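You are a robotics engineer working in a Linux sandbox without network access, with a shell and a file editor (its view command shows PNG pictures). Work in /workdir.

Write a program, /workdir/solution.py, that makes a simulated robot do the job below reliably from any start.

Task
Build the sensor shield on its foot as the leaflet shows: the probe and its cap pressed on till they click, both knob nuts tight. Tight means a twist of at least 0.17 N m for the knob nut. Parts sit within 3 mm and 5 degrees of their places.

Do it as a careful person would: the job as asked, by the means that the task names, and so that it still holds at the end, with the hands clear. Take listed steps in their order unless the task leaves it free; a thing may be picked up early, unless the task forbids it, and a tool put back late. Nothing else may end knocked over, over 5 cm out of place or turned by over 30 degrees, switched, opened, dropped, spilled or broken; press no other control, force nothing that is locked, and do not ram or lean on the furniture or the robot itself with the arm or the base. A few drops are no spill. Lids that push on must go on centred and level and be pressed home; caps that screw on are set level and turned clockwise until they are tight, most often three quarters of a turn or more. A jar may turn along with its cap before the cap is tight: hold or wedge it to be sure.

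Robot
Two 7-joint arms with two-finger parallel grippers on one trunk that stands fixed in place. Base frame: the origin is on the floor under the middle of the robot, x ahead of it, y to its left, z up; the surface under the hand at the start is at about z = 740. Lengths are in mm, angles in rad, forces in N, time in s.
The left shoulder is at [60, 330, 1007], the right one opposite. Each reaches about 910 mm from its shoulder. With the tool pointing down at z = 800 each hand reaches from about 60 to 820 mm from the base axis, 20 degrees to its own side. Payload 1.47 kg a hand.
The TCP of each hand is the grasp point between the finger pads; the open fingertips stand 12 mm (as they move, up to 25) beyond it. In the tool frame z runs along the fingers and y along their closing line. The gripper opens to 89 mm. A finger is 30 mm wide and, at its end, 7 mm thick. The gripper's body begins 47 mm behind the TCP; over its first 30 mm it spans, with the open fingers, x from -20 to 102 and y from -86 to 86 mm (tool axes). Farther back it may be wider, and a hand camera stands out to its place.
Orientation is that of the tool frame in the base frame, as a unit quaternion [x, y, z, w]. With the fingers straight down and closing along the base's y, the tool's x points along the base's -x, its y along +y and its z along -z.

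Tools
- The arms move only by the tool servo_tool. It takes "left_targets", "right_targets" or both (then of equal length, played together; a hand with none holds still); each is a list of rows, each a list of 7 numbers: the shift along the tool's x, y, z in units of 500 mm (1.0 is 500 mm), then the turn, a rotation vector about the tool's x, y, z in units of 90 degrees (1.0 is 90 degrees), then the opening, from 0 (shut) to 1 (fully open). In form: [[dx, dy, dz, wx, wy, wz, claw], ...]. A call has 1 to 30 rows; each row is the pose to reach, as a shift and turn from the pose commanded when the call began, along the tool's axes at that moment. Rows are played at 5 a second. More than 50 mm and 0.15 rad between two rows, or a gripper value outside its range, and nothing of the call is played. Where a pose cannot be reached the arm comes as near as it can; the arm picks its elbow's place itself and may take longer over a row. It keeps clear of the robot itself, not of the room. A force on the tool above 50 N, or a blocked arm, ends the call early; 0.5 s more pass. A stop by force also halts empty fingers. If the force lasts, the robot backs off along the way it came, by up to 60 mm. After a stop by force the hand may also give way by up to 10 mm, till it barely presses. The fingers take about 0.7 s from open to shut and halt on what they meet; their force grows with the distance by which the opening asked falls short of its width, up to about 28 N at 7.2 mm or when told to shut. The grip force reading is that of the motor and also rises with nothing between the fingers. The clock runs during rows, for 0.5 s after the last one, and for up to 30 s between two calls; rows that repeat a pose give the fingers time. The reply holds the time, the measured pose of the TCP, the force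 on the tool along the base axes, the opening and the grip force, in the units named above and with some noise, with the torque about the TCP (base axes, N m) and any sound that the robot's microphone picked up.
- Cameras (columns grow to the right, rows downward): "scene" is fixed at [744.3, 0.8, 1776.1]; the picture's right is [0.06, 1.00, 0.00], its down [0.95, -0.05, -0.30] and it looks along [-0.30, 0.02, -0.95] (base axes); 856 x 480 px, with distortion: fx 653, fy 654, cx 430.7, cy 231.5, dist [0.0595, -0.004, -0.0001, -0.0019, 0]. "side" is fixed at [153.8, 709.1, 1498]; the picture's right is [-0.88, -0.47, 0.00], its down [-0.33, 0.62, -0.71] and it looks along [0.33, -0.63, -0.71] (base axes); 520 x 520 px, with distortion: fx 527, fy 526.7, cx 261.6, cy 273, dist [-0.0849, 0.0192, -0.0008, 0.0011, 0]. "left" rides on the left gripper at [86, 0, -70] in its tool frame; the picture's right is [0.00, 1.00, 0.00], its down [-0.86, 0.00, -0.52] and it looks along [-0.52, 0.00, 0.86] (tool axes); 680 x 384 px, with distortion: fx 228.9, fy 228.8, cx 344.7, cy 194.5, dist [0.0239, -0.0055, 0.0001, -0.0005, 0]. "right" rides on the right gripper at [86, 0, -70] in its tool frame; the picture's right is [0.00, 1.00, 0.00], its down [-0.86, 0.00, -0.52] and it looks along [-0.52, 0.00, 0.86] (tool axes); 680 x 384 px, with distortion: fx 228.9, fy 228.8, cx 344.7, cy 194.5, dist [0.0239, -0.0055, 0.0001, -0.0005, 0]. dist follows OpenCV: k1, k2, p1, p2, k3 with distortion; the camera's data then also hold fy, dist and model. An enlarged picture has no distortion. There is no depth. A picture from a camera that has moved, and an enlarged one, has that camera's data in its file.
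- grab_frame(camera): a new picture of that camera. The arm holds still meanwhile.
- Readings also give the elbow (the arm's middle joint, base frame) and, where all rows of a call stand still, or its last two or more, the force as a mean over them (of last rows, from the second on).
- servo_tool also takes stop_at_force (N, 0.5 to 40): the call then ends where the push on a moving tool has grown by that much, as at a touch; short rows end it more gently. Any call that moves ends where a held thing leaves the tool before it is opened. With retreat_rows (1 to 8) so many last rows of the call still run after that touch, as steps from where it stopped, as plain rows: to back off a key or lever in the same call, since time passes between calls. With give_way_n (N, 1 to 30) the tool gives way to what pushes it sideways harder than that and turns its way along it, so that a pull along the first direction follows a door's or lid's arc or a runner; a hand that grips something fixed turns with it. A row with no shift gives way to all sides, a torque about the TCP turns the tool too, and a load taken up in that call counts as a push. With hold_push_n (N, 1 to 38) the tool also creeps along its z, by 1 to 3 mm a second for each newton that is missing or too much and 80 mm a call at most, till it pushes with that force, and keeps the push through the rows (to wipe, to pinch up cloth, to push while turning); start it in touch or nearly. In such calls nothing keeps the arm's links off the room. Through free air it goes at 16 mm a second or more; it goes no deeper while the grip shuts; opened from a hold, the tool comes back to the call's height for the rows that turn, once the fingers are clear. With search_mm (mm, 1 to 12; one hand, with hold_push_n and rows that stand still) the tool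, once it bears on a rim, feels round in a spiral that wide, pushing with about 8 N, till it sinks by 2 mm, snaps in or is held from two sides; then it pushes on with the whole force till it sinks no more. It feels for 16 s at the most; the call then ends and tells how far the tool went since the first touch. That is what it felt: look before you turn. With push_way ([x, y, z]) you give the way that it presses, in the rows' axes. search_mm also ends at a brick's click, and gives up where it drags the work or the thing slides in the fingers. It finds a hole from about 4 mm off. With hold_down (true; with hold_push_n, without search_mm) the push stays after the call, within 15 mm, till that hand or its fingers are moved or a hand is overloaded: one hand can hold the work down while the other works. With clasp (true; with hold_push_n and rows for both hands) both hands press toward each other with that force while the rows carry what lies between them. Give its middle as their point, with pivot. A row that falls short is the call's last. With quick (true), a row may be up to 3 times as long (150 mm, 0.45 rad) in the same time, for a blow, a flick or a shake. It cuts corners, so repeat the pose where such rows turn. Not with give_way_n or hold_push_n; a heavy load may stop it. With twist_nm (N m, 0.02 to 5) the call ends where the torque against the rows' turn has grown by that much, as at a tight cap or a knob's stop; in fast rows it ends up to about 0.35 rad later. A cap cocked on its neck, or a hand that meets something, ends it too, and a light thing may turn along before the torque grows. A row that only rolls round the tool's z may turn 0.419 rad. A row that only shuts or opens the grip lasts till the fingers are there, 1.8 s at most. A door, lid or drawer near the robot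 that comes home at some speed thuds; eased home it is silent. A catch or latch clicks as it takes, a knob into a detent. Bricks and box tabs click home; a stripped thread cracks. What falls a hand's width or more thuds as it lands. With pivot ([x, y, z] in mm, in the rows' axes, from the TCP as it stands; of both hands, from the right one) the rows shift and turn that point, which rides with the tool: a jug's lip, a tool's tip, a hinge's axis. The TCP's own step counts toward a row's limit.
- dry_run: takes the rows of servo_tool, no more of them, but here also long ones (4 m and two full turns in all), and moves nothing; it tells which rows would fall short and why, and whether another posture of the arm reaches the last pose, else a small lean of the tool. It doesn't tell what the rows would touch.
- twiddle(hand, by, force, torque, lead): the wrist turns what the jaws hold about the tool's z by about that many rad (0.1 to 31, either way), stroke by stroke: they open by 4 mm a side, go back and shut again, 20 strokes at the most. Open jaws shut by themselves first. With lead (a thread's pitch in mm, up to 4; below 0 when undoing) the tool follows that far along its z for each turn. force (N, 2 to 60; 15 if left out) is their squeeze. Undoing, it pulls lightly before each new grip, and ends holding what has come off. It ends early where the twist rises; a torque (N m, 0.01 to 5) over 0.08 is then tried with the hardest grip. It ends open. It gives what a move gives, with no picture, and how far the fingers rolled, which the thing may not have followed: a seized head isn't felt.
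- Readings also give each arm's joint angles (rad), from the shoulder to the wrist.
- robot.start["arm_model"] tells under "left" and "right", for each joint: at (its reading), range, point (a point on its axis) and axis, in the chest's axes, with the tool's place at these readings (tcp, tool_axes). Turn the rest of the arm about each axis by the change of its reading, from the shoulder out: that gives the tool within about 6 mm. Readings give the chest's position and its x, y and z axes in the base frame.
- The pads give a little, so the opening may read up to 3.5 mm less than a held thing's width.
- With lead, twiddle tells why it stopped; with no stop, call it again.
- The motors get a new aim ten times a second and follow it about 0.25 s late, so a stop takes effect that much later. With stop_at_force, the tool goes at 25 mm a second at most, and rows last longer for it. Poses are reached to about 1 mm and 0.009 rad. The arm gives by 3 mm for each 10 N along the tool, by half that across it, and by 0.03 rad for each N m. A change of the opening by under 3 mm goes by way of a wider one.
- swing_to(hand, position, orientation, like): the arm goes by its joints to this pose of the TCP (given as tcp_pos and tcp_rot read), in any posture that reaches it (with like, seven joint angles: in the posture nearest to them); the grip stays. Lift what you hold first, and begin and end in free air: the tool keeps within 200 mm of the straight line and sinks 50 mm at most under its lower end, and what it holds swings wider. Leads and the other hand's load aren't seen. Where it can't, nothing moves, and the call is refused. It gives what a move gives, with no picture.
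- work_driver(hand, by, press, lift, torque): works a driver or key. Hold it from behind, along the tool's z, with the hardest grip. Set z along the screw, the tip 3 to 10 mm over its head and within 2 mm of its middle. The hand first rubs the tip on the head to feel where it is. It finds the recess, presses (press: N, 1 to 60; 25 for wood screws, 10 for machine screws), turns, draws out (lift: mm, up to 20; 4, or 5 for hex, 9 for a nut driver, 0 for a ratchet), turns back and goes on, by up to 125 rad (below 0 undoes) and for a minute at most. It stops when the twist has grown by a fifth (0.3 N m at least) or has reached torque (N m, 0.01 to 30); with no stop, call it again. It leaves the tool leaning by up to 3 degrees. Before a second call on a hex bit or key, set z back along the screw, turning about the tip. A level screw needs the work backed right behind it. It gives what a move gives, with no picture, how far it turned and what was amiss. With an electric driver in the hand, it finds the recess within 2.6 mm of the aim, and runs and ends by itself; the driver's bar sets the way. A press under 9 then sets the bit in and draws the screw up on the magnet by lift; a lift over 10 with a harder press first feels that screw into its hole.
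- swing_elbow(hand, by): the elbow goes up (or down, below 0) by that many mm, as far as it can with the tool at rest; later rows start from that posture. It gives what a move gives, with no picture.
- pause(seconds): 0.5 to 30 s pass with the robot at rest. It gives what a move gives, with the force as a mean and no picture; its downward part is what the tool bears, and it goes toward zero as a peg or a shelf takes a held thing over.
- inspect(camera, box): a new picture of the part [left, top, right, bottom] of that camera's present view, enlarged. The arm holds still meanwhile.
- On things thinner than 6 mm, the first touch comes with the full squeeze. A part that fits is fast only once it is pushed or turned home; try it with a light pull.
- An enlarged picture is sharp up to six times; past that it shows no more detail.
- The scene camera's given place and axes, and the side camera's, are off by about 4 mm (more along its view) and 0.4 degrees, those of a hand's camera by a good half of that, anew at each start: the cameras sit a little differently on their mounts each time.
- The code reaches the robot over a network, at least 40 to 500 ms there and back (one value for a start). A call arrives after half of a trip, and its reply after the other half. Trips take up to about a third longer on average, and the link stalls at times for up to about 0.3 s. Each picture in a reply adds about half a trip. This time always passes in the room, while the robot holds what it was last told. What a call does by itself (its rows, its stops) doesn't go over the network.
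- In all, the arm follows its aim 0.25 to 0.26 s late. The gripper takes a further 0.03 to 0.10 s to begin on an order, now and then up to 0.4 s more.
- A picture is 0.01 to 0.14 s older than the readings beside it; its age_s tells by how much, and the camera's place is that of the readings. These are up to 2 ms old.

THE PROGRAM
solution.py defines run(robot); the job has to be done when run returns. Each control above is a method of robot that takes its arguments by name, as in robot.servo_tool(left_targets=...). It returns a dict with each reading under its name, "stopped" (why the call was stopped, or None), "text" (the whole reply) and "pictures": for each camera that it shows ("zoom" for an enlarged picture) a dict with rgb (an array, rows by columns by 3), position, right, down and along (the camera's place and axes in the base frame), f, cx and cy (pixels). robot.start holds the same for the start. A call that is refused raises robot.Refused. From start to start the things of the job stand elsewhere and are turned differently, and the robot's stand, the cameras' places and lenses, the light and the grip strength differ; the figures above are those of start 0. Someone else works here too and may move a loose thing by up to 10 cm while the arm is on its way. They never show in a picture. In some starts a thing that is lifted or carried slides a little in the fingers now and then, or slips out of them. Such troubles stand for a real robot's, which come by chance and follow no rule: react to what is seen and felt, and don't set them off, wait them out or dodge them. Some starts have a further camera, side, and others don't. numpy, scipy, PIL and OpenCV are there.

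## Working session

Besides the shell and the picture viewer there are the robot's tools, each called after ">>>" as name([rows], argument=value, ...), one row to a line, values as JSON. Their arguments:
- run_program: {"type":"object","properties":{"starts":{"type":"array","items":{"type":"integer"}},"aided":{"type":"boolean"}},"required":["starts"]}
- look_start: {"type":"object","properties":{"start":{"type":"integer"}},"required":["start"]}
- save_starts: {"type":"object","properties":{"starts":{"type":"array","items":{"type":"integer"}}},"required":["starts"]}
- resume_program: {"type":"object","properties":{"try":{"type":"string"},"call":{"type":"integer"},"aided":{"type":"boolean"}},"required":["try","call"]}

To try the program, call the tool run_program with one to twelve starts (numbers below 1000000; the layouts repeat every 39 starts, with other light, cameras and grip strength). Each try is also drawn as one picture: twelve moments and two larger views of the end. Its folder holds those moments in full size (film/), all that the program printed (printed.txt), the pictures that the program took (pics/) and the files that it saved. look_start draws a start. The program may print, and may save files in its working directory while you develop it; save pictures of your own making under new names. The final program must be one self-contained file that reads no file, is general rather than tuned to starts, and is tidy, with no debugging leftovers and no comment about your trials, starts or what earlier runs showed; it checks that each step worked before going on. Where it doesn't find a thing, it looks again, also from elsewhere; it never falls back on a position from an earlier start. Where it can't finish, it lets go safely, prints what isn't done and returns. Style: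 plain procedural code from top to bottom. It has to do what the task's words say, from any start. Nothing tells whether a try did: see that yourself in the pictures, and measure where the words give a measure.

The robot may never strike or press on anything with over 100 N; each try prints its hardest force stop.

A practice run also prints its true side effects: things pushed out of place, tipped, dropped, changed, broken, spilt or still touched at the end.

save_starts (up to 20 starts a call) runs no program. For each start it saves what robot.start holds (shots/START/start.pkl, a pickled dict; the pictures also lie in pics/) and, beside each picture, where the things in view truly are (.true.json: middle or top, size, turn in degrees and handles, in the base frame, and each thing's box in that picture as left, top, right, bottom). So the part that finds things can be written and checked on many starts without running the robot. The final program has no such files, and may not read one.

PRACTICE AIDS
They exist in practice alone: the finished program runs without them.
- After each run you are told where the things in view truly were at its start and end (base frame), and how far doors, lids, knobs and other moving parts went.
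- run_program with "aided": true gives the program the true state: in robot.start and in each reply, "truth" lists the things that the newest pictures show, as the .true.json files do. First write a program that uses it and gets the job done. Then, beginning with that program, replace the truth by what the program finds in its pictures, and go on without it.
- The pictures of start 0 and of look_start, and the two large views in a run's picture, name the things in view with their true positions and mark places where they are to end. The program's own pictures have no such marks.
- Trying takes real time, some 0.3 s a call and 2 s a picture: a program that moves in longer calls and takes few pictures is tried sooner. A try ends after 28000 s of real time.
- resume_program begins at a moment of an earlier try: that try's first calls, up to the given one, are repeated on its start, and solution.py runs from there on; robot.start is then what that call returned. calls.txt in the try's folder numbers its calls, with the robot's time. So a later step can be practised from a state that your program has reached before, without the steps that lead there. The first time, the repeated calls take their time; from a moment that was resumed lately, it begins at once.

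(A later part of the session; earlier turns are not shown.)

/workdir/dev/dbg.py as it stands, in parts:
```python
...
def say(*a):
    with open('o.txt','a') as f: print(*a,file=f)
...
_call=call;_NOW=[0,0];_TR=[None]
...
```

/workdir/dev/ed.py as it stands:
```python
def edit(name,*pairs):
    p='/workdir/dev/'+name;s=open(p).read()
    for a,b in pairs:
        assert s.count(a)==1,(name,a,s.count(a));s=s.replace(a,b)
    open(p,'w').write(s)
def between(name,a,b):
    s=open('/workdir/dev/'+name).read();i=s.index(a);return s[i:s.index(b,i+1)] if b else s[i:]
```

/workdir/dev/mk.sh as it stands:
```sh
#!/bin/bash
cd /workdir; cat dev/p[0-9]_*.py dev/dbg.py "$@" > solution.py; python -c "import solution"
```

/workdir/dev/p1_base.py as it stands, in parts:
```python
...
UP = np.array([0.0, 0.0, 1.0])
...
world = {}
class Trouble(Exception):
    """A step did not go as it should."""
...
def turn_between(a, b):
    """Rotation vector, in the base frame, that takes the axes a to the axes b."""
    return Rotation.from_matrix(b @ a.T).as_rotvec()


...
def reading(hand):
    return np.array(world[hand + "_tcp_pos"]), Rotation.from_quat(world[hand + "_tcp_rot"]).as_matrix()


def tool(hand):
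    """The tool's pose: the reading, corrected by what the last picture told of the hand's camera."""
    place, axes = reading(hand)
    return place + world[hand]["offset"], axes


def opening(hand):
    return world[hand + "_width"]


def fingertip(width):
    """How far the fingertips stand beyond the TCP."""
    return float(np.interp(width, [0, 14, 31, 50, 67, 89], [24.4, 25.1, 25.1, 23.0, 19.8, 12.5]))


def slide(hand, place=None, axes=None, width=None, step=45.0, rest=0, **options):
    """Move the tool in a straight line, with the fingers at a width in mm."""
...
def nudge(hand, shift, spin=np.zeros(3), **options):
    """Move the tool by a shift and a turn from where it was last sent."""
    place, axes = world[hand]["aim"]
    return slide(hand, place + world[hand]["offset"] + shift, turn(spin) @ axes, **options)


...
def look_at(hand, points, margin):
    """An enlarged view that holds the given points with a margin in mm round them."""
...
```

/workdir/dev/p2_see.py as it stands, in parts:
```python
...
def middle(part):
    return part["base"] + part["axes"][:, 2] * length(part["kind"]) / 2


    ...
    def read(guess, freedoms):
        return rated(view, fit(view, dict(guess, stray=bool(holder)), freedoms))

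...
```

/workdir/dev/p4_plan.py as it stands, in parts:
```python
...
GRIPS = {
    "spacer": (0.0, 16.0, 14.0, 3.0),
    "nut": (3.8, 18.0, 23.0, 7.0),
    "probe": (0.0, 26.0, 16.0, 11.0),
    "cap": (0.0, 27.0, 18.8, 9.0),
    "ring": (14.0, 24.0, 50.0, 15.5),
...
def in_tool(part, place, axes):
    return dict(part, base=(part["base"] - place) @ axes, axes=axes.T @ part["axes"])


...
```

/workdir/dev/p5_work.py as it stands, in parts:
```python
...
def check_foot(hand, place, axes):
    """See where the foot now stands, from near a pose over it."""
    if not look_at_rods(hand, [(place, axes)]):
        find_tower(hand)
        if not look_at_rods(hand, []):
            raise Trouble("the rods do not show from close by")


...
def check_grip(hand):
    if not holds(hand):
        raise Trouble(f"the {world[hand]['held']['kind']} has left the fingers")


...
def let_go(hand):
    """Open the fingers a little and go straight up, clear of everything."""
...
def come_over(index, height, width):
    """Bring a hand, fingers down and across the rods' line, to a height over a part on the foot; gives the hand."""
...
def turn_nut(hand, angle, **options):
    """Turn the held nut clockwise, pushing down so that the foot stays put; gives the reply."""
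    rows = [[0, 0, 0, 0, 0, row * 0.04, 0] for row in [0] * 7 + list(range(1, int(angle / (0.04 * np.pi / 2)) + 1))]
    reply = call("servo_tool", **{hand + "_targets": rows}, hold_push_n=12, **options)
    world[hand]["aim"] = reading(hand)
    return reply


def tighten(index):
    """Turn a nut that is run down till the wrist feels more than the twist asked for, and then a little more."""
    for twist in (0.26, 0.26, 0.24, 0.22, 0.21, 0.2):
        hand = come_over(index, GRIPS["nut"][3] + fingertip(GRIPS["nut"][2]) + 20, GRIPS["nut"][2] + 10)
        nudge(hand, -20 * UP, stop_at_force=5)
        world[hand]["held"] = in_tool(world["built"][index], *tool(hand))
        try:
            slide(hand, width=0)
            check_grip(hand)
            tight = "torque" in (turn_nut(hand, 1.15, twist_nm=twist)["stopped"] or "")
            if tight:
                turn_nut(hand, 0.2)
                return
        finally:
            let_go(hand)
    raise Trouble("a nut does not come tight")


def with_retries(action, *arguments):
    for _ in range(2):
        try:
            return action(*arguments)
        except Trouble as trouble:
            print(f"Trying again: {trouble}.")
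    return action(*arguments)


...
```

```bash
cd /workdir; grep -n -B16 -A14 "TROUBLE in thread_on" runs/028_start125/o.txt | cut -c1-210; grep -n -B7 -A3 "TROUBLE in pick_up" runs/028_start125/o.txt | cut -c1-210;  grep -n -B7 -A3 "TROUBLE in peck" runs/028_start119/o.txt | cut -c1-210
```

```text
117-line_up t386 c234 v48 right spacer [497.6 221.3 759. ] 0.56 take yaw -150 tilt 0 bite 52 -> thread  yaw -120 tilt 0 cost 2.1
118-settle 0.7 [-1.  4.  0.] [0.4,-0.9,-0.3] [0.5,-0.7,0.2] [-0.6,0.7,-0.1] [0.6,0.5,0.5] [0.0,0.1,0.7]
119-settle 1.0 [-1.  4.  0.] [-0.3,-0.5,0.7]
120-seen_in_hand t395 c242 v49  d [-0.3 -0.  -0. ] rot [-0. -0.  0.] score 0.67 offset [ 0.58 -0.51  0.53]
121-pick_up t396 c243 v49 w 13.9 held [ 0.5 -0.  28.4]
122-shift_foot t402 c247 v50  [0.56 0.22] -0.09 -> [530.2   69.73] 89.9
123-seen_in_hand t404 c249 v51  d [0. 0. 0.] rot [-0.  0.  0.] score 0.61 offset [ 0.18 -0.4   0.79]
124-settle 0.35 [-4. -1. -0.] [-0.0,-0.8,0.2] [-0.0,0.1,0.6]
125-   > lower<peck<thread_on [409.0, 252] [530.7  33.3 893.2] F [-0.2, 0.6, -0.9] T [0.04, 0.0, 0.06] w 13.2 row 10: FORCE {}
126-yielding t411 c253 v51 -1.0 F [-0.1, 1.1, 0.0] T [0.01, 0.01, 0.02] [529.9  32.7 891.4]
127-yielding t412 c254 v51 -1.0 F [-0.3, -0.4, -0.6] T [0.0, -0.03, 0.01] [529.9  32.7 890.5]
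128-yielding t414 c255 v51 -1.0 F [0.1, -0.2, 2.1] T [-0.03, -0.02, -0.02] [529.9  32.7 890.3]
129-peck t414 c255 v51 off [ 0.   0.3 76.4] F [0.1, -0.2, 2.1] w 13.2
130-   > lower<thread_on<put [414.7, 256] [529.9  32.4 889.7] F [0.0, -0.4, 0.8] T [0.03, 0.01, -0.01] w 13.2 row 3: FORCE {}
131-   > lower<thread_on<put [415.9, 257] [529.9  32.5 889.8] F [-1.1, -0.6, 1.6] T [-0.01, -0.03, 0.0] w 13.2 row 3: FORCE {}
132-   > lower<thread_on<put [417.2, 258] [529.8  32.4 889.7] F [0.3, -0.1, 0.7] T [0.0, -0.01, -0.03] w 13.2 row 3: FORCE {}
133: TROUBLE in thread_on [417.2, 258] the spacer sticks on the rod
134-   > lower<set_down<put [425.6, 263] [399.5  -4.8 780.2] F [-0.1, 0.9, 0.1] T [0.02, 0.03, 0.03] w 13.2 row 12: FORCE {}
135-set_down t426 c263 v51 off [-0.2  0.2  0.7] F [-0.1, 0.9, 0.1] w 13.2
136-look_closely t445 c272 v54 spacer [400.  -5. 759.] 1.00 -> spacer [397.7  -5.4 759. ] 0.58 n13
137-line_up t445 c272 v54 right spacer [397.7  -5.4 759. ] 0.58 take yaw -60 tilt 0 bite 52 -> thread  yaw -90 tilt 0 cost 2.1
138-settle 0.7 [ 2. -1.  2.] [-0.5,-1.7,0.1] [-0.2,-0.2,-0.6]
139-settle 1.0 [1. 2. 2.] [-0.6,0.2,0.4]
140-seen_in_hand t452 c277 v55  d [-0.2  0.  -0. ] rot [-0.  0.  0.] score 0.68 offset [-0.45 -0.17  0.4 ]
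141-pick_up t453 c278 v55 w 13.6 held [-0.9  0.  28.2]
142-shift_foot t456 c281 v56  [-0.31 -0.28] 0.00 -> [529.89  69.45] 89.9
143-seen_in_hand t457 c283 v57  d [ 0. -0.  0.] rot [-0.  0. -0.] score 0.62 offset [ 0.23 -0.27  0.48]
144-settle 0.35 [ 1. -0.  1.] [0.2,-0.1,-0.9] [0.3,-0.2,0.2] [-0.8,0.1,0.3] [0.4,-0.2,0.1] [0.3,-0.1,0.2]
145-peck t464 c289 v57 off [-0.3 -0.4 72.7] F [0.0, -0.4, 0.2] w 13.6
146-thread_on t468 c290 v57 off [-0.7 -0.6 10.5] F [0.4, 0.7, 1.0] w 13.6
147-sits_right t471 c293 v58 True
233-do_step t702 c459 v89 checkpoint 13 built 14 real 1281
234-
235-look_closely t711 c464 v90 ring [435.2 384.  763. ] 0.45 -> ring [435.1 384.8 763. ] 0.48 n6
236-line_up t711 c464 v90 left ring [435.1 384.8 763. ] 0.48 take yaw 90 tilt 0 bite 30 -> thread  yaw 90 tilt 0 cost 2.6
237-settle 0.7 [-1. -7.  2.] [0.8,0.9,-1.8] [1.0,0.9,-0.5] [0.7,-0.3,0.4] [-0.8,-1.2,0.3] [-0.3,-0.1,0.4]
238-settle 1.0 [-1. -7.  2.] [-0.9,0.4,0.8]
239-seen_in_hand t722 c472 v91  d [ 3.4 -0.1  0.1] rot [  0.   -0.  -19.8] score 0.03 offset [ 0.41 -0.78  0.75]
240: TROUBLE in pick_up [721.9, 472] the ring is not between the fingers
241-look_closely t734 c479 v93 ring [508.  326.3 763. ] 0.42 -> ring [508.2 327.1 763. ] 0.49 n6
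242-line_up t734 c479 v93 left ring [508.2 327.1 763. ] 0.49 take yaw 89 tilt 0 bite 30 -> thread  yaw 90 tilt 0 cost 2.5
243-settle 0.7 [0. 0. 3.] [0.4,1.0,0.5] [0.1,-0.1,0.6]
272-line_up t815 c542 v104 right nut [ 484.5 -106.3  760. ] 0.46 take yaw 180 tilt 0 bite 41 -> screw  yaw 180 tilt 0 cost 2.0
273-settle 0.7 [ 2. -4. -6.] [1.3,0.3,1.5] [0.1,-0.5,-0.0]
274-settle 1.0 [ 2. -4. -4.] [0.2,1.0,-0.3] [0.4,-0.5,0.2]
275-seen_in_hand t824 c548 v105  d [-0.1 -0.  -0. ] rot [ 0.  0. -0.] score 0.30 offset [-1.55 -0.17  1.02]
276-pick_up t825 c549 v105 w 22.0 held [-2.  -0.  32.8]
277-shift_foot t829 c553 v106  [0.07 0.09] -0.19 -> [578.57  19.68] 89.9
278-seen_in_hand t831 c555 v107  d [0.  0.1 0.1] rot [ 0. -0. -0.] score 0.31 offset [-1.5  -0.21  1.02]
279: TROUBLE in peck [830.7, 555] the nut has shifted too far in the fingers
280- TROUBLE in screw_on [830.7, 555] the nut has shifted too far in the fingers
281-   > lower<set_down<put [840.1, 560] [487.4 140.1 783.8] F [0.6, 0.1, 0.6] T [-0.03, -0.02, 0.0] w 22.0 row 12: FORCE {}
282-set_down t840 c560 v107 off [ 0.4  0.1 -0. ] F [0.6, 0.1, 0.6] w 22.0
```

```bash
cd /workdir; python - <<'EOF'
exec(open('/workdir/dev/ed.py').read())
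old=between('p5_work.py','def tighten(index):','def with_retries')
new='''def tighten(index):
    """Turn a nut that is run down till the wrist feels more than the twist asked for, and then a little more.
    Where the pads creep, so that the twist does not last, it has to be felt three times."""
    felt = 0
    for twist in (0.26, 0.26, 0.26, 0.26, 0.24, 0.22, 0.21, 0.2):
        hand = come_over(index, GRIPS["nut"][3] + fingertip(GRIPS["nut"][2]) + 22, GRIPS["nut"][2] + 10)
        nudge(hand, -20 * UP, stop_at_force=5)
        world[hand]["held"] = in_tool(world["built"][index], *tool(hand))
        try:
            slide(hand, width=0)
            check_grip(hand)
            if "torque" in (turn_nut(hand, 1.15, twist_nm=twist)["stopped"] or ""):
                felt += 1
                if turn_nut(hand, 0.2)[hand + "_torque"][2] > 0.2 or felt == 3:
                    return
        finally:
            let_go(hand)
    if not felt:
        raise Trouble("a nut does not come tight")


'''
edit('p5_work.py',(old,new))
EOF
cat > dev/x10.py <<'EOF'

# ---- experiment: torque curves on the finished nuts
_run10=_run
def _curve(index,sign,n,push,step=0.063):
    hand=come_over(index,GRIPS["nut"][3]+fingertip(23)+22,33)
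    nudge(hand,-20*UP,stop_at_force=5);world[hand]["held"]=in_tool(world["built"][index],*tool(hand))
    slide(hand,width=0);a0=tool(hand)[1];out=[]
    def rec(): out.append(f"{-turn_between(a0,tool(hand)[1])[2]:.2f}:{world[hand+'_torque'][2]:.2f}/w{opening(hand)}/z{tool(hand)[0][2]-884:.1f}/F{world[hand+'_wrist_force'][2]:.0f}")
    rec();_call("servo_tool",**{hand+"_targets":[[0]*7]*7},hold_push_n=push);rec()
    for i in range(n):
        _call("servo_tool",**{hand+"_targets":[[0,0,0,0,0,sign*step/(np.pi/2),0]]},hold_push_n=push);rec()
        if i%4==0: look_at(hand,middle(world["built"][index]),20)
    world[hand]["aim"]=reading(hand)
    say('CURVE',hand,index,sign,'push',push,'grip',world[hand+'_grasp_force'],f'v{len(_LOG)-1}',' '.join(out));let_go(hand)
def _run(robot):
    _run10(robot)
    try:
        _curve(-2,1,14,8);_curve(-1,-1,18,12);_curve(-1,1,18,12);_curve(-2,-1,14,12)
        check_foot('right',*tool('right')) if not world['right']['parked'] else check_foot('left',*tool('left'))
    except Trouble as e: print('curves',e)
EOF
dev/mk.sh dev/x10.py
```

```text
(no output)
```

>>> run_program(starts=[121,125,120,127,128,129,130,131,132,133,134,141], aided=true)

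```text
start 121: the program ran to its end; ended at 1923 s after 978 calls; force stops 0; side effects: none; picture: runs/029_start121/film.png
truly, at the start (base frame, mm): shield spacer middle [341.0, 304.0, 748.0], turned 135.0 degrees; shield spacer middle [327.0, 270.0, 746.0], turned 82.0 degrees; louvre ring middle [435.0, 285.0, 763.0], turned -90.0 degrees; shield spacer middle [654.0, 68.0, 759.0], turned 137.0 degrees; shield spacer middle [501.0, -287.0, 748.0], turned -54.0 degrees; louvre ring middle [435.0, 435.0, 763.0], turned -90.0 degrees; shield spacer middle [684.0, -242.0, 748.0], turned 71.0 degrees; shield spacer middle [336.0, 102.0, 748.0], turned -51.0 degrees; louvre ring middle [585.0, 285.0, 763.0], turned -90.0 degrees; shield spacer middle [324.0, -17.0, 748.0], turned -115.0 degrees; shield spacer middle [369.0, -88.0, 759.0], turned -176.0 degrees; louvre ring middle [585.0, 435.0, 763.0], turned -90.0 degrees; shield spacer middle [663.0, -26.0, 759.0], turned -53.0 degrees; shield spacer middle [488.0, -69.0, 759.0], turned 70.0 degrees; shield roof middle [580.0, -50.0, 764.0], turned -90.0 degrees; temperature probe middle [326.0, 412.0, 748.0], turned -89.0 degrees
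truly, at the end (base frame, mm): shield spacer middle [531.0, 86.0, 830.0], turned -137.0 degrees; shield spacer middle [533.0, 160.0, 830.0], turned 36.0 degrees; louvre ring middle [533.0, 122.0, 802.0], turned -91.0 degrees; shield spacer middle [533.0, 159.0, 775.0], turned 113.0 degrees; shield spacer middle [533.0, 160.0, 849.0], turned -87.0 degrees; louvre ring middle [533.0, 123.0, 838.0], turned -92.0 degrees; shield spacer middle [531.0, 86.0, 849.0], turned 24.0 degrees; shield spacer middle [531.0, 86.0, 812.0], turned 21.0 degrees; louvre ring middle [532.0, 122.0, 783.0], turned -91.0 degrees; shield spacer middle [532.0, 85.0, 793.0], turned -46.0 degrees; shield spacer middle [534.0, 160.0, 812.0], turned -158.0 degrees; louvre ring middle [533.0, 122.0, 820.0], turned -92.0 degrees; shield spacer middle [534.0, 159.0, 793.0], turned 9.0 degrees; shield spacer middle [531.0, 86.0, 775.0], turned 95.0 degrees; shield roof middle [533.0, 123.0, 858.0], turned -92.0 degrees; temperature probe middle [533.0, 123.0, 791.0], turned 165.0 degrees
The sensor shield is built.

start 125: the program ran to its end; ended at 1543 s after 880 calls; force stops 0; side effects: none; picture: runs/029_start125/film.png
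truly, at the start (base frame, mm): shield spacer middle [335.0, 135.0, 746.0], turned -75.0 degrees; shield spacer middle [450.0, 36.0, 759.0], turned 180.0 degrees; louvre ring middle [398.0, 224.0, 763.0], turned 97.0 degrees; shield spacer middle [498.0, 222.0, 759.0], turned 24.0 degrees; shield spacer middle [623.0, 31.0, 759.0], turned 174.0 degrees; louvre ring middle [435.0, 385.0, 763.0], turned -90.0 degrees; shield spacer middle [324.0, -76.0, 748.0], turned 16.0 degrees; shield spacer middle [614.0, 129.0, 759.0], turned 119.0 degrees; louvre ring middle [585.0, 235.0, 763.0], turned -90.0 degrees; shield spacer middle [684.0, -167.0, 748.0], turned 46.0 degrees; shield spacer middle [435.0, -339.0, 748.0], turned -94.0 degrees; louvre ring middle [585.0, 385.0, 763.0], turned -90.0 degrees; shield spacer middle [467.0, -149.0, 759.0], turned -5.0 degrees; shield spacer middle [683.0, -276.0, 748.0], turned -19.0 degrees; shield roof middle [574.0, -76.0, 764.0], turned -177.0 degrees; temperature probe middle [481.0, -60.0, 775.0], turned 170.0 degrees
truly, at the end (base frame, mm): shield spacer middle [529.0, 36.0, 849.0], turned 62.0 degrees; shield spacer middle [530.0, 36.0, 812.0], turned 159.0 degrees; louvre ring middle [531.0, 73.0, 783.0], turned 87.0 degrees; shield spacer middle [529.0, 36.0, 775.0], turned -47.0 degrees; shield spacer middle [532.0, 109.0, 775.0], turned 134.0 degrees; louvre ring middle [532.0, 72.0, 838.0], turned -93.0 degrees; shield spacer middle [530.0, 35.0, 793.0], turned -46.0 degrees; shield spacer middle [533.0, 109.0, 793.0], turned 109.0 degrees; louvre ring middle [530.0, 72.0, 802.0], turned -93.0 degrees; shield spacer middle [533.0, 109.0, 830.0], turned 132.0 degrees; shield spacer middle [529.0, 36.0,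 830.0], turned -114.0 degrees; louvre ring middle [532.0, 73.0, 820.0], turned -93.0 degrees; shield spacer middle [533.0, 109.0, 812.0], turned 63.0 degrees; shield spacer middle [533.0, 109.0, 849.0], turned -34.0 degrees; shield roof middle [531.0, 73.0, 858.0], turned 87.0 degrees; temperature probe middle [531.0, 72.0, 791.0], turned 167.0 degrees
Trying a spacer of level 1 again: the right hand did not get to [528.  30. 918.].
Trying the roof again: the right hand did not get to [425.  70. 934.].
The sensor shield is built.

start 120: the program ran to its end; ended at 1726 s after 825 calls; force stops 0; side effects: none; picture: runs/029_start120/film.png
truly, at the start (base frame, mm): shield spacer middle [358.0, 181.0, 759.0], turned 174.0 degrees; shield spacer middle [369.0, -15.0, 759.0], turned 180.0 degrees; louvre ring middle [440.0, 253.0, 763.0], turned -178.0 degrees; shield spacer middle [682.0, -181.0, 748.0], turned -85.0 degrees; shield spacer middle [327.0, -164.0, 748.0], turned -95.0 degrees; louvre ring middle [435.0, 435.0, 763.0], turned -90.0 degrees; shield spacer middle [415.0, -273.0, 759.0], turned 18.0 degrees; shield spacer middle [393.0, -94.0, 759.0], turned -98.0 degrees; louvre ring middle [604.0, 260.0, 763.0], turned 80.0 degrees; shield spacer middle [541.0, -269.0, 759.0], turned 127.0 degrees; shield spacer middle [339.0, -46.0, 748.0], turned 65.0 degrees; louvre ring middle [585.0, 435.0, 763.0], turned -90.0 degrees; shield spacer middle [588.0, -252.0, 759.0], turned 172.0 degrees; shield spacer middle [333.0, -109.0, 748.0], turned -64.0 degrees; shield roof middle [580.0, -50.0, 764.0], turned -90.0 degrees; temperature probe middle [332.0, 340.0, 764.0], turned 25.0 degrees
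truly, at the end (base frame, mm): shield spacer middle [532.0, 157.0, 775.0], turned -146.0 degrees; shield spacer middle [533.0, 84.0, 775.0], turned -146.0 degrees; louvre ring middle [531.0, 121.0, 802.0], turned -89.0 degrees; shield spacer middle [532.0, 84.0, 849.0], turned -8.0 degrees; shield spacer middle [532.0, 84.0, 793.0], turned -38.0 degrees; louvre ring middle [532.0, 121.0, 838.0], turned -89.0 degrees; shield spacer middle [533.0, 84.0, 812.0], turned 89.0 degrees; shield spacer middle [532.0, 157.0, 793.0], turned -82.0 degrees; louvre ring middle [533.0, 120.0, 783.0], turned 91.0 degrees; shield spacer middle [532.0, 157.0, 849.0], turned 111.0 degrees; shield spacer middle [532.0, 158.0, 830.0], turned 143.0 degrees; louvre ring middle [533.0, 120.0, 820.0], turned -89.0 degrees; shield spacer middle [533.0, 84.0, 830.0], turned 174.0 degrees; shield spacer middle [532.0, 158.0, 812.0], turned 6.0 degrees; shield roof middle [533.0, 121.0, 858.0], turned -89.0 degrees; temperature probe middle [532.0, 121.0, 791.0], turned 56.0 degrees
Trying ring 4 again: the ring is not between the fingers.
The sensor shield is built.

start 127: the program ran to its end; ended at 1562 s after 840 calls; force stops 0; side effects: none; picture: runs/029_start127/film.png
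truly, at the start (base frame, mm): shield spacer middle [436.0, 34.0, 748.0], turned 127.0 degrees; shield spacer middle [515.0, -145.0, 759.0], turned -172.0 degrees; louvre ring middle [535.0, 185.0, 763.0], turned -90.0 degrees; shield spacer middle [438.0, -8.0, 748.0], turned 97.0 degrees; shield spacer middle [458.0, -191.0, 759.0], turned 2.0 degrees; louvre ring middle [535.0, 335.0, 763.0], turned -90.0 degrees; shield spacer middle [665.0, -406.0, 746.0], turned -9.0 degrees; shield spacer middle [590.0, -146.0, 759.0], turned 44.0 degrees; louvre ring middle [685.0, 185.0, 763.0], turned -90.0 degrees; shield spacer middle [778.0, -259.0, 748.0], turned -38.0 degrees; shield spacer middle [796.0, -292.0, 746.0], turned -91.0 degrees; louvre ring middle [685.0, 335.0, 763.0], turned -90.0 degrees; shield spacer middle [433.0, -95.0, 748.0], turned 115.0 degrees; shield spacer middle [517.0, -184.0, 759.0], turned 49.0 degrees; shield roof middle [680.0, -150.0, 764.0], turned -90.0 degrees; temperature probe middle [593.0, -198.0, 775.0], turned 174.0 degrees
truly, at the end (base frame, mm): shield spacer middle [633.0, 57.0, 812.0], turned 36.0 degrees; shield spacer middle [633.0, -16.0, 775.0], turned -132.0 degrees; louvre ring middle [633.0, 21.0, 783.0], turned -90.0 degrees; shield spacer middle [633.0, -17.0, 812.0], turned 172.0 degrees; shield spacer middle [633.0, -17.0, 793.0], turned -33.0 degrees; louvre ring middle [633.0, 20.0, 838.0], turned -90.0 degrees; shield spacer middle [633.0, -16.0, 849.0], turned 18.0 degrees; shield spacer middle [633.0, 58.0, 775.0], turned 102.0 degrees; louvre ring middle [633.0, 20.0, 802.0], turned -90.0 degrees; shield spacer middle [634.0, -16.0, 830.0], turned 41.0 degrees; shield spacer middle [633.0,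 57.0, 849.0], turned 143.0 degrees; louvre ring middle [633.0, 20.0, 820.0], turned -90.0 degrees; shield spacer middle [634.0, 57.0, 830.0], turned -175.0 degrees; shield spacer middle [633.0, 57.0, 793.0], turned 83.0 degrees; shield roof middle [634.0, 21.0, 858.0], turned -90.0 degrees; temperature probe middle [633.0, 20.0, 791.0], turned 174.0 degrees
The sensor shield is built.

start 128: the program ran to its end; ended at 1861 s after 998 calls; force stops 0; side effects: none; picture: runs/029_start128/film.png
truly, at the start (base frame, mm): shield spacer middle [477.0, -441.0, 748.0], turned 157.0 degrees; shield spacer middle [692.0, -280.0, 759.0], turned -161.0 degrees; louvre ring middle [535.0, 135.0, 763.0], turned -90.0 degrees; shield spacer middle [434.0, -391.0, 746.0], turned 91.0 degrees; shield spacer middle [752.0, -47.0, 759.0], turned 154.0 degrees; louvre ring middle [535.0, 285.0, 763.0], turned -90.0 degrees; shield spacer middle [579.0, -222.0, 759.0], turned 108.0 degrees; shield spacer middle [480.0, -214.0, 759.0], turned -137.0 degrees; louvre ring middle [685.0, 135.0, 763.0], turned -90.0 degrees; shield spacer middle [557.0, -129.0, 759.0], turned -79.0 degrees; shield spacer middle [442.0, -328.0, 746.0], turned -90.0 degrees; louvre ring middle [685.0, 285.0, 763.0], turned -90.0 degrees; shield spacer middle [778.0, -311.0, 746.0], turned -89.0 degrees; shield spacer middle [429.0, -215.0, 748.0], turned -170.0 degrees; shield roof middle [691.0, -192.0, 764.0], turned -96.0 degrees; temperature probe middle [425.0, -150.0, 764.0], turned 118.0 degrees
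truly, at the end (base frame, mm): shield spacer middle [636.0, 8.0, 830.0], turned -25.0 degrees; shield spacer middle [635.0, 7.0, 793.0], turned -110.0 degrees; louvre ring middle [635.0, -29.0, 783.0], turned -92.0 degrees; shield spacer middle [632.0, -66.0, 830.0], turned 126.0 degrees; shield spacer middle [633.0, -66.0, 812.0], turned 121.0 degrees; louvre ring middle [635.0, -29.0, 838.0], turned -92.0 degrees; shield spacer middle [634.0, -66.0, 775.0], turned 162.0 degrees; shield spacer middle [633.0, -66.0, 793.0], turned -129.0 degrees; louvre ring middle [634.0, -30.0, 802.0], turned -92.0 degrees; shield spacer middle [636.0, 8.0, 775.0], turned -105.0 degrees; shield spacer middle [636.0, 8.0, 849.0], turned 157.0 degrees; louvre ring middle [635.0, -29.0, 820.0], turned -92.0 degrees; shield spacer middle [633.0, -66.0, 849.0], turned 6.0 degrees; shield spacer middle [636.0, 8.0, 812.0], turned -80.0 degrees; shield roof middle [634.0, -28.0, 858.0], turned -92.0 degrees; temperature probe middle [634.0, -29.0, 791.0], turned 56.0 degrees
Trying the cap again: the cap is not between the fingers.
The sensor shield is built.

start 129: the program ran to its end; ended at 1762 s after 981 calls; force stops 0; side effects: none; picture: runs/029_start129/film.png
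truly, at the start (base frame, mm): shield spacer middle [434.0, -46.0, 759.0], turned -176.0 degrees; shield spacer middle [360.0, 125.0, 759.0], turned -54.0 degrees; louvre ring middle [385.0, 235.0, 763.0], turned -90.0 degrees; shield spacer middle [278.0, -221.0, 748.0], turned 75.0 degrees; shield spacer middle [280.0, 26.0, 746.0], turned -91.0 degrees; louvre ring middle [385.0, 385.0, 763.0], turned -90.0 degrees; shield spacer middle [628.0, -168.0, 748.0], turned -14.0 degrees; shield spacer middle [395.0, 108.0, 759.0], turned 43.0 degrees; louvre ring middle [535.0, 235.0, 763.0], turned -90.0 degrees; shield spacer middle [275.0, -156.0, 748.0], turned -68.0 degrees; shield spacer middle [604.0, -319.0, 759.0], turned -105.0 degrees; louvre ring middle [535.0, 385.0, 763.0], turned -90.0 degrees; shield spacer middle [379.0, -341.0, 746.0], turned -7.0 degrees; shield spacer middle [277.0, -20.0, 746.0], turned -98.0 degrees; shield roof middle [530.0, -100.0, 764.0], turned -90.0 degrees; temperature probe middle [368.0, -116.0, 775.0], turned 177.0 degrees
truly, at the end (base frame, mm): shield spacer middle [480.0, 35.0, 775.0], turned -135.0 degrees; shield spacer middle [481.0, 35.0, 830.0], turned -99.0 degrees; louvre ring middle [482.0, 72.0, 783.0], turned -93.0 degrees; shield spacer middle [481.0, 34.0, 793.0], turned 123.0 degrees; shield spacer middle [480.0, 35.0, 812.0], turned -40.0 degrees; louvre ring middle [483.0, 72.0, 838.0], turned -93.0 degrees; shield spacer middle [484.0, 108.0, 849.0], turned 57.0 degrees; shield spacer middle [484.0, 109.0, 775.0], turned -13.0 degrees; louvre ring middle [482.0, 72.0, 802.0], turned -92.0 degrees; shield spacer middle [483.0, 108.0, 793.0], turned -11.0 degrees; shield spacer middle [483.0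, 108.0, 830.0], turned -121.0 degrees; louvre ring middle [482.0, 71.0, 820.0], turned -92.0 degrees; shield spacer middle [483.0, 108.0, 812.0], turned 170.0 degrees; shield roof middle [483.0, 72.0, 858.0], turned -93.0 degrees; temperature probe middle [482.0, 72.0, 791.0], turned 145.0 degrees; probe cap middle [482.0, 72.0, 808.0], turned -24.0 degrees
The sensor shield is built.

start 130: the program ran to its end; ended at 1471 s after 883 calls; force stops 0; side effects: none; picture: runs/029_start130/film.png
truly, at the start (base frame, mm): shield spacer middle [339.0, 144.0, 748.0], turned 70.0 degrees; shield spacer middle [511.0, -223.0, 759.0], turned -32.0 degrees; louvre ring middle [435.0, 235.0, 763.0], turned -90.0 degrees; shield spacer middle [324.0, 26.0, 748.0], turned 104.0 degrees; shield spacer middle [682.0, -293.0, 748.0], turned 11.0 degrees; louvre ring middle [435.0, 385.0, 763.0], turned -90.0 degrees; shield spacer middle [330.0, -328.0, 748.0], turned 36.0 degrees; shield spacer middle [393.0, -70.0, 759.0], turned 18.0 degrees; louvre ring middle [585.0, 235.0, 763.0], turned -90.0 degrees; shield spacer middle [555.0, -19.0, 759.0], turned -61.0 degrees; shield spacer middle [486.0, -70.0, 759.0], turned -26.0 degrees; louvre ring middle [585.0, 385.0, 763.0], turned -90.0 degrees; shield spacer middle [380.0, -342.0, 746.0], turned 0.0 degrees; shield spacer middle [337.0, -213.0, 746.0], turned -106.0 degrees; shield roof middle [580.0, -100.0, 764.0], turned -90.0 degrees; temperature probe middle [439.0, -49.0, 775.0], turned 14.0 degrees
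truly, at the end (base frame, mm): shield spacer middle [532.0, 108.0, 812.0], turned 137.0 degrees; shield spacer middle [532.0, 108.0, 793.0], turned 41.0 degrees; louvre ring middle [531.0, 72.0, 783.0], turned -91.0 degrees; shield spacer middle [530.0, 34.0, 775.0], turned 68.0 degrees; shield spacer middle [531.0, 35.0, 849.0], turned 32.0 degrees; louvre ring middle [531.0, 71.0, 838.0], turned -91.0 degrees; shield spacer middle [531.0, 34.0, 793.0], turned 111.0 degrees; shield spacer middle [531.0, 35.0, 812.0], turned 10.0 degrees; louvre ring middle [530.0, 71.0, 802.0], turned -91.0 degrees; shield spacer middle [532.0, 109.0, 775.0], turned -82.0 degrees; shield spacer middle [532.0, 108.0, 830.0], turned -8.0 degrees; louvre ring middle [531.0, 70.0, 820.0], turned -91.0 degrees; shield spacer middle [531.0, 35.0, 830.0], turned 155.0 degrees; shield roof middle [532.0, 72.0, 858.0], turned -91.0 degrees; temperature probe middle [531.0, 71.0, 791.0], turned -1.0 degrees; probe cap middle [531.0, 71.0, 808.0], turned 142.0 degrees
Trying a spacer of level 1 again: the spacer is not between the fingers.
The sensor shield is built.

start 131: the program ran to its end; ended at 1810 s after 915 calls; force stops 0; side effects: none; picture: runs/029_start131/film.png
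truly, at the start (base frame, mm): shield spacer middle [484.0, -94.0, 759.0], turned -48.0 degrees; shield spacer middle [692.0, -148.0, 748.0], turned 16.0 degrees; louvre ring middle [435.0, 285.0, 763.0], turned -90.0 degrees; shield spacer middle [362.0, 187.0, 759.0], turned 45.0 degrees; shield spacer middle [333.0, 54.0, 748.0], turned -168.0 degrees; louvre ring middle [435.0, 435.0, 763.0], turned -90.0 degrees; shield spacer middle [678.0, -8.0, 746.0], turned -88.0 degrees; shield spacer middle [429.0, -241.0, 759.0], turned 80.0 degrees; louvre ring middle [585.0, 285.0, 763.0], turned -90.0 degrees; shield spacer middle [342.0, 132.0, 746.0], turned -93.0 degrees; shield spacer middle [339.0, -188.0, 748.0], turned 177.0 degrees; louvre ring middle [585.0, 435.0, 763.0], turned -90.0 degrees; shield spacer middle [323.0, -148.0, 746.0], turned 72.0 degrees; shield spacer middle [378.0, -300.0, 748.0], turned -90.0 degrees; shield roof middle [580.0, -50.0, 764.0], turned -90.0 degrees; temperature probe middle [325.0, 217.0, 748.0], turned -88.0 degrees
truly, at the end (base frame, mm): shield spacer middle [531.0, 83.0, 775.0], turned -19.0 degrees; shield spacer middle [531.0, 83.0, 812.0], turned 47.0 degrees; louvre ring middle [532.0, 120.0, 802.0], turned -92.0 degrees; shield spacer middle [533.0, 157.0, 775.0], turned -4.0 degrees; shield spacer middle [534.0, 157.0, 793.0], turned -86.0 degrees; louvre ring middle [532.0, 120.0, 838.0], turned -92.0 degrees; shield spacer middle [532.0, 84.0, 849.0], turned 51.0 degrees; shield spacer middle [532.0, 84.0, 793.0], turned 131.0 degrees; louvre ring middle [532.0, 120.0, 783.0], turned -91.0 degrees; shield spacer middle [533.0, 157.0, 849.0], turned 25.0 degrees; shield spacer middle [531.0, 84.0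, 830.0], turned -110.0 degrees; louvre ring middle [532.0, 120.0, 820.0], turned -92.0 degrees; shield spacer middle [533.0, 158.0, 830.0], turned -158.0 degrees; shield spacer middle [533.0, 157.0, 812.0], turned -124.0 degrees; shield roof middle [532.0, 121.0, 858.0], turned -92.0 degrees; temperature probe middle [533.0, 120.0, 791.0], turned 28.0 degrees
Trying a knob nut again: the left hand did not get to [495. -71. 791.].
The sensor shield is built.

start 132: the program ran to its end; ended at 1841 s after 977 calls; force stops 0; side effects: none; picture: runs/029_start132/film.png
truly, at the start (base frame, mm): shield spacer middle [276.0, -249.0, 748.0], turned 73.0 degrees; shield spacer middle [541.0, -191.0, 759.0], turned -25.0 degrees; louvre ring middle [385.0, 285.0, 763.0], turned -90.0 degrees; shield spacer middle [430.0, 35.0, 759.0], turned -90.0 degrees; shield spacer middle [451.0, -294.0, 748.0], turned 3.0 degrees; louvre ring middle [385.0, 435.0, 763.0], turned -90.0 degrees; shield spacer middle [637.0, -161.0, 748.0], turned -81.0 degrees; shield spacer middle [330.0, -3.0, 759.0], turned -147.0 degrees; louvre ring middle [535.0, 285.0, 763.0], turned -90.0 degrees; shield spacer middle [411.0, -303.0, 748.0], turned 146.0 degrees; shield spacer middle [285.0, -222.0, 746.0], turned -90.0 degrees; louvre ring middle [535.0, 435.0, 763.0], turned -90.0 degrees; shield spacer middle [414.0, -94.0, 759.0], turned -104.0 degrees; shield spacer middle [444.0, -21.0, 759.0], turned 75.0 degrees; shield roof middle [530.0, -50.0, 764.0], turned -90.0 degrees; temperature probe middle [274.0, 11.0, 764.0], turned -159.0 degrees
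truly, at the end (base frame, mm): shield spacer middle [480.0, 84.0, 830.0], turned 114.0 degrees; shield spacer middle [480.0, 158.0, 793.0], turned 40.0 degrees; louvre ring middle [481.0, 120.0, 783.0], turned -90.0 degrees; shield spacer middle [480.0, 158.0, 775.0], turned -95.0 degrees; shield spacer middle [480.0, 158.0, 830.0], turned 3.0 degrees; louvre ring middle [480.0, 122.0, 838.0], turned -90.0 degrees; shield spacer middle [481.0, 158.0, 849.0], turned -85.0 degrees; shield spacer middle [480.0, 158.0, 812.0], turned -162.0 degrees; louvre ring middle [480.0, 122.0, 802.0], turned -90.0 degrees; shield spacer middle [480.0, 84.0, 793.0], turned 129.0 degrees; shield spacer middle [480.0, 84.0, 849.0], turned -68.0 degrees; louvre ring middle [480.0, 121.0, 820.0], turned -90.0 degrees; shield spacer middle [480.0, 85.0, 812.0], turned -124.0 degrees; shield spacer middle [480.0, 84.0, 775.0], turned 104.0 degrees; shield roof middle [480.0, 122.0, 858.0], turned -91.0 degrees; temperature probe middle [480.0, 121.0, 791.0], turned 150.0 degrees
Trying the cap again: the cap has shifted too far in the fingers.
The sensor shield is built.

start 133: the program ran to its end; ended at 1567 s after 861 calls; force stops 0; side effects: none; picture: runs/029_start133/film.png
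truly, at the start (base frame, mm): shield spacer middle [389.0, 226.0, 759.0], turned -180.0 degrees; shield spacer middle [615.0, -40.0, 759.0], turned -82.0 degrees; louvre ring middle [385.0, 335.0, 763.0], turned -90.0 degrees; shield spacer middle [282.0, 227.0, 746.0], turned 89.0 degrees; shield spacer middle [286.0, -155.0, 746.0], turned -85.0 degrees; louvre ring middle [385.0, 485.0, 763.0], turned -90.0 degrees; shield spacer middle [290.0, -102.0, 748.0], turned -173.0 degrees; shield spacer middle [566.0, -219.0, 759.0], turned 0.0 degrees; louvre ring middle [535.0, 335.0, 763.0], turned -90.0 degrees; shield spacer middle [646.0, -173.0, 748.0], turned 155.0 degrees; shield spacer middle [329.0, 14.0, 759.0], turned -57.0 degrees; louvre ring middle [535.0, 485.0, 763.0], turned -90.0 degrees; shield spacer middle [413.0, -220.0, 759.0], turned -50.0 degrees; shield spacer middle [408.0, -20.0, 759.0], turned -34.0 degrees; shield roof middle [530.0, 0.0, 764.0], turned -90.0 degrees; temperature probe middle [277.0, 111.0, 764.0], turned 131.0 degrees
truly, at the end (base frame, mm): shield spacer middle [483.0, 209.0, 775.0], turned 172.0 degrees; shield spacer middle [483.0, 208.0, 793.0], turned -22.0 degrees; louvre ring middle [480.0, 171.0, 802.0], turned -92.0 degrees; shield spacer middle [479.0, 135.0, 830.0], turned 110.0 degrees; shield spacer middle [479.0, 135.0, 849.0], turned -85.0 degrees; louvre ring middle [481.0, 171.0, 838.0], turned -93.0 degrees; shield spacer middle [483.0, 209.0, 849.0], turned -156.0 degrees; shield spacer middle [482.0, 208.0, 830.0], turned 27.0 degrees; louvre ring middle [481.0, 171.0, 783.0], turned -92.0 degrees; shield spacer middle [480.0, 135.0, 812.0], turned 124.0 degrees; shield spacer middle [479.0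, 135.0, 775.0], turned -142.0 degrees; louvre ring middle [480.0, 171.0, 820.0], turned -92.0 degrees; shield spacer middle [479.0, 134.0, 793.0], turned 3.0 degrees; shield spacer middle [482.0, 208.0, 812.0], turned -45.0 degrees; shield roof middle [481.0, 172.0, 858.0], turned -93.0 degrees; temperature probe middle [481.0, 172.0, 791.0], turned 54.0 degrees
Trying a spacer of level 2 again: the spacer is not between the fingers.
Trying a spacer of level 4 again: swing_to was refused: it found no way there; nothing moved.
Trying the roof again: the left hand was stopped on its way up.
The sensor shield is built.

start 134: the program ran to its end; ended at 1792 s after 1095 calls; force stops 0; side effects: none; picture: runs/029_start134/film.png
truly, at the start (base frame, mm): shield spacer middle [391.0, -299.0, 748.0], turned -103.0 degrees; shield spacer middle [427.0, 11.0, 759.0], turned -33.0 degrees; louvre ring middle [324.0, 249.0, 763.0], turned -117.0 degrees; shield spacer middle [321.0, -295.0, 748.0], turned 53.0 degrees; shield spacer middle [635.0, -219.0, 746.0], turned -89.0 degrees; louvre ring middle [385.0, 435.0, 763.0], turned -90.0 degrees; shield spacer middle [285.0, -198.0, 746.0], turned 82.0 degrees; shield spacer middle [383.0, 149.0, 759.0], turned -105.0 degrees; louvre ring middle [535.0, 285.0, 763.0], turned -90.0 degrees; shield spacer middle [279.0, 119.0, 746.0], turned -90.0 degrees; shield spacer middle [286.0, -23.0, 746.0], turned 89.0 degrees; louvre ring middle [535.0, 435.0, 763.0], turned -90.0 degrees; shield spacer middle [291.0, 39.0, 746.0], turned 86.0 degrees; shield spacer middle [289.0, -54.0, 748.0], turned 167.0 degrees; shield roof middle [561.0, -43.0, 764.0], turned 178.0 degrees; temperature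 probe middle [282.0, 72.0, 764.0], turned 18.0 degrees
truly, at the end (base frame, mm): shield spacer middle [482.0, 157.0, 793.0], turned -116.0 degrees; shield spacer middle [483.0, 157.0, 775.0], turned -6.0 degrees; louvre ring middle [483.0, 120.0, 802.0], turned -91.0 degrees; shield spacer middle [482.0, 83.0, 793.0], turned 69.0 degrees; shield spacer middle [482.0, 84.0, 849.0], turned -68.0 degrees; louvre ring middle [483.0, 120.0, 838.0], turned -90.0 degrees; shield spacer middle [482.0, 83.0, 812.0], turned -173.0 degrees; shield spacer middle [482.0, 84.0, 775.0], turned -138.0 degrees; louvre ring middle [483.0, 120.0, 783.0], turned -90.0 degrees; shield spacer middle [482.0, 158.0, 812.0], turned 101.0 degrees; shield spacer middle [482.0, 157.0, 849.0], turned 71.0 degrees; louvre ring middle [482.0, 120.0, 820.0], turned -90.0 degrees; shield spacer middle [483.0, 157.0, 830.0], turned -84.0 degrees; shield spacer middle [482.0, 84.0, 830.0], turned -118.0 degrees; shield roof middle [483.0, 122.0, 858.0], turned -90.0 degrees; temperature probe middle [482.0, 121.0, 791.0], turned 18.0 degrees
The sensor shield is built.

start 141: the program ran to its end; ended at 1840 s after 1069 calls; force stops 0; side effects: none; picture: runs/029_start141/film.png
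truly, at the start (base frame, mm): shield spacer middle [337.0, -203.0, 748.0], turned 124.0 degrees; shield spacer middle [334.0, -239.0, 748.0], turned -80.0 degrees; louvre ring middle [435.0, 235.0, 763.0], turned -90.0 degrees; shield spacer middle [325.0, -145.0, 748.0], turned -29.0 degrees; shield spacer middle [641.0, -338.0, 746.0], turned 180.0 degrees; louvre ring middle [435.0, 385.0, 763.0], turned -90.0 degrees; shield spacer middle [490.0, -103.0, 759.0], turned 50.0 degrees; shield spacer middle [322.0, -276.0, 748.0], turned -20.0 degrees; louvre ring middle [585.0, 235.0, 763.0], turned -90.0 degrees; shield spacer middle [437.0, -111.0, 759.0], turned -152.0 degrees; shield spacer middle [489.0, -67.0, 759.0], turned 10.0 degrees; louvre ring middle [585.0, 385.0, 763.0], turned -90.0 degrees; shield spacer middle [385.0, -149.0, 759.0], turned 2.0 degrees; shield spacer middle [502.0, -321.0, 759.0], turned -168.0 degrees; shield roof middle [580.0, -100.0, 764.0], turned -90.0 degrees; temperature probe middle [325.0, -16.0, 748.0], turned -93.0 degrees
truly, at the end (base frame, mm): shield spacer middle [532.0, 108.0, 830.0], turned 113.0 degrees; shield spacer middle [532.0, 34.0, 830.0], turned -60.0 degrees; louvre ring middle [532.0, 70.0, 802.0], turned -90.0 degrees; shield spacer middle [533.0, 107.0, 793.0], turned 42.0 degrees; shield spacer middle [531.0, 34.0, 849.0], turned -7.0 degrees; louvre ring middle [531.0, 70.0, 838.0], turned -91.0 degrees; shield spacer middle [532.0, 34.0, 775.0], turned 80.0 degrees; shield spacer middle [532.0, 34.0, 793.0], turned 35.0 degrees; louvre ring middle [532.0, 70.0, 783.0], turned -90.0 degrees; shield spacer middle [532.0, 108.0, 812.0], turned -109.0 degrees; shield spacer middle [532.0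, 108.0, 775.0], turned 27.0 degrees; louvre ring middle [532.0, 71.0, 820.0], turned -91.0 degrees; shield spacer middle [532.0, 34.0, 812.0], turned 104.0 degrees; shield spacer middle [532.0, 108.0, 849.0], turned 137.0 degrees; shield roof middle [533.0, 72.0, 858.0], turned -91.0 degrees; temperature probe middle [532.0, 71.0, 791.0], turned 86.0 degrees
Trying a spacer of level 1 again: the spacer is not between the fingers.
Trying a spacer of level 5 again: the spacer is not between the fingers.
Trying a spacer of level 5 again: the spacer is not between the fingers.
Trying a spacer of level 5 again: the spacer is not between the fingers.
The sensor shield is built.
```

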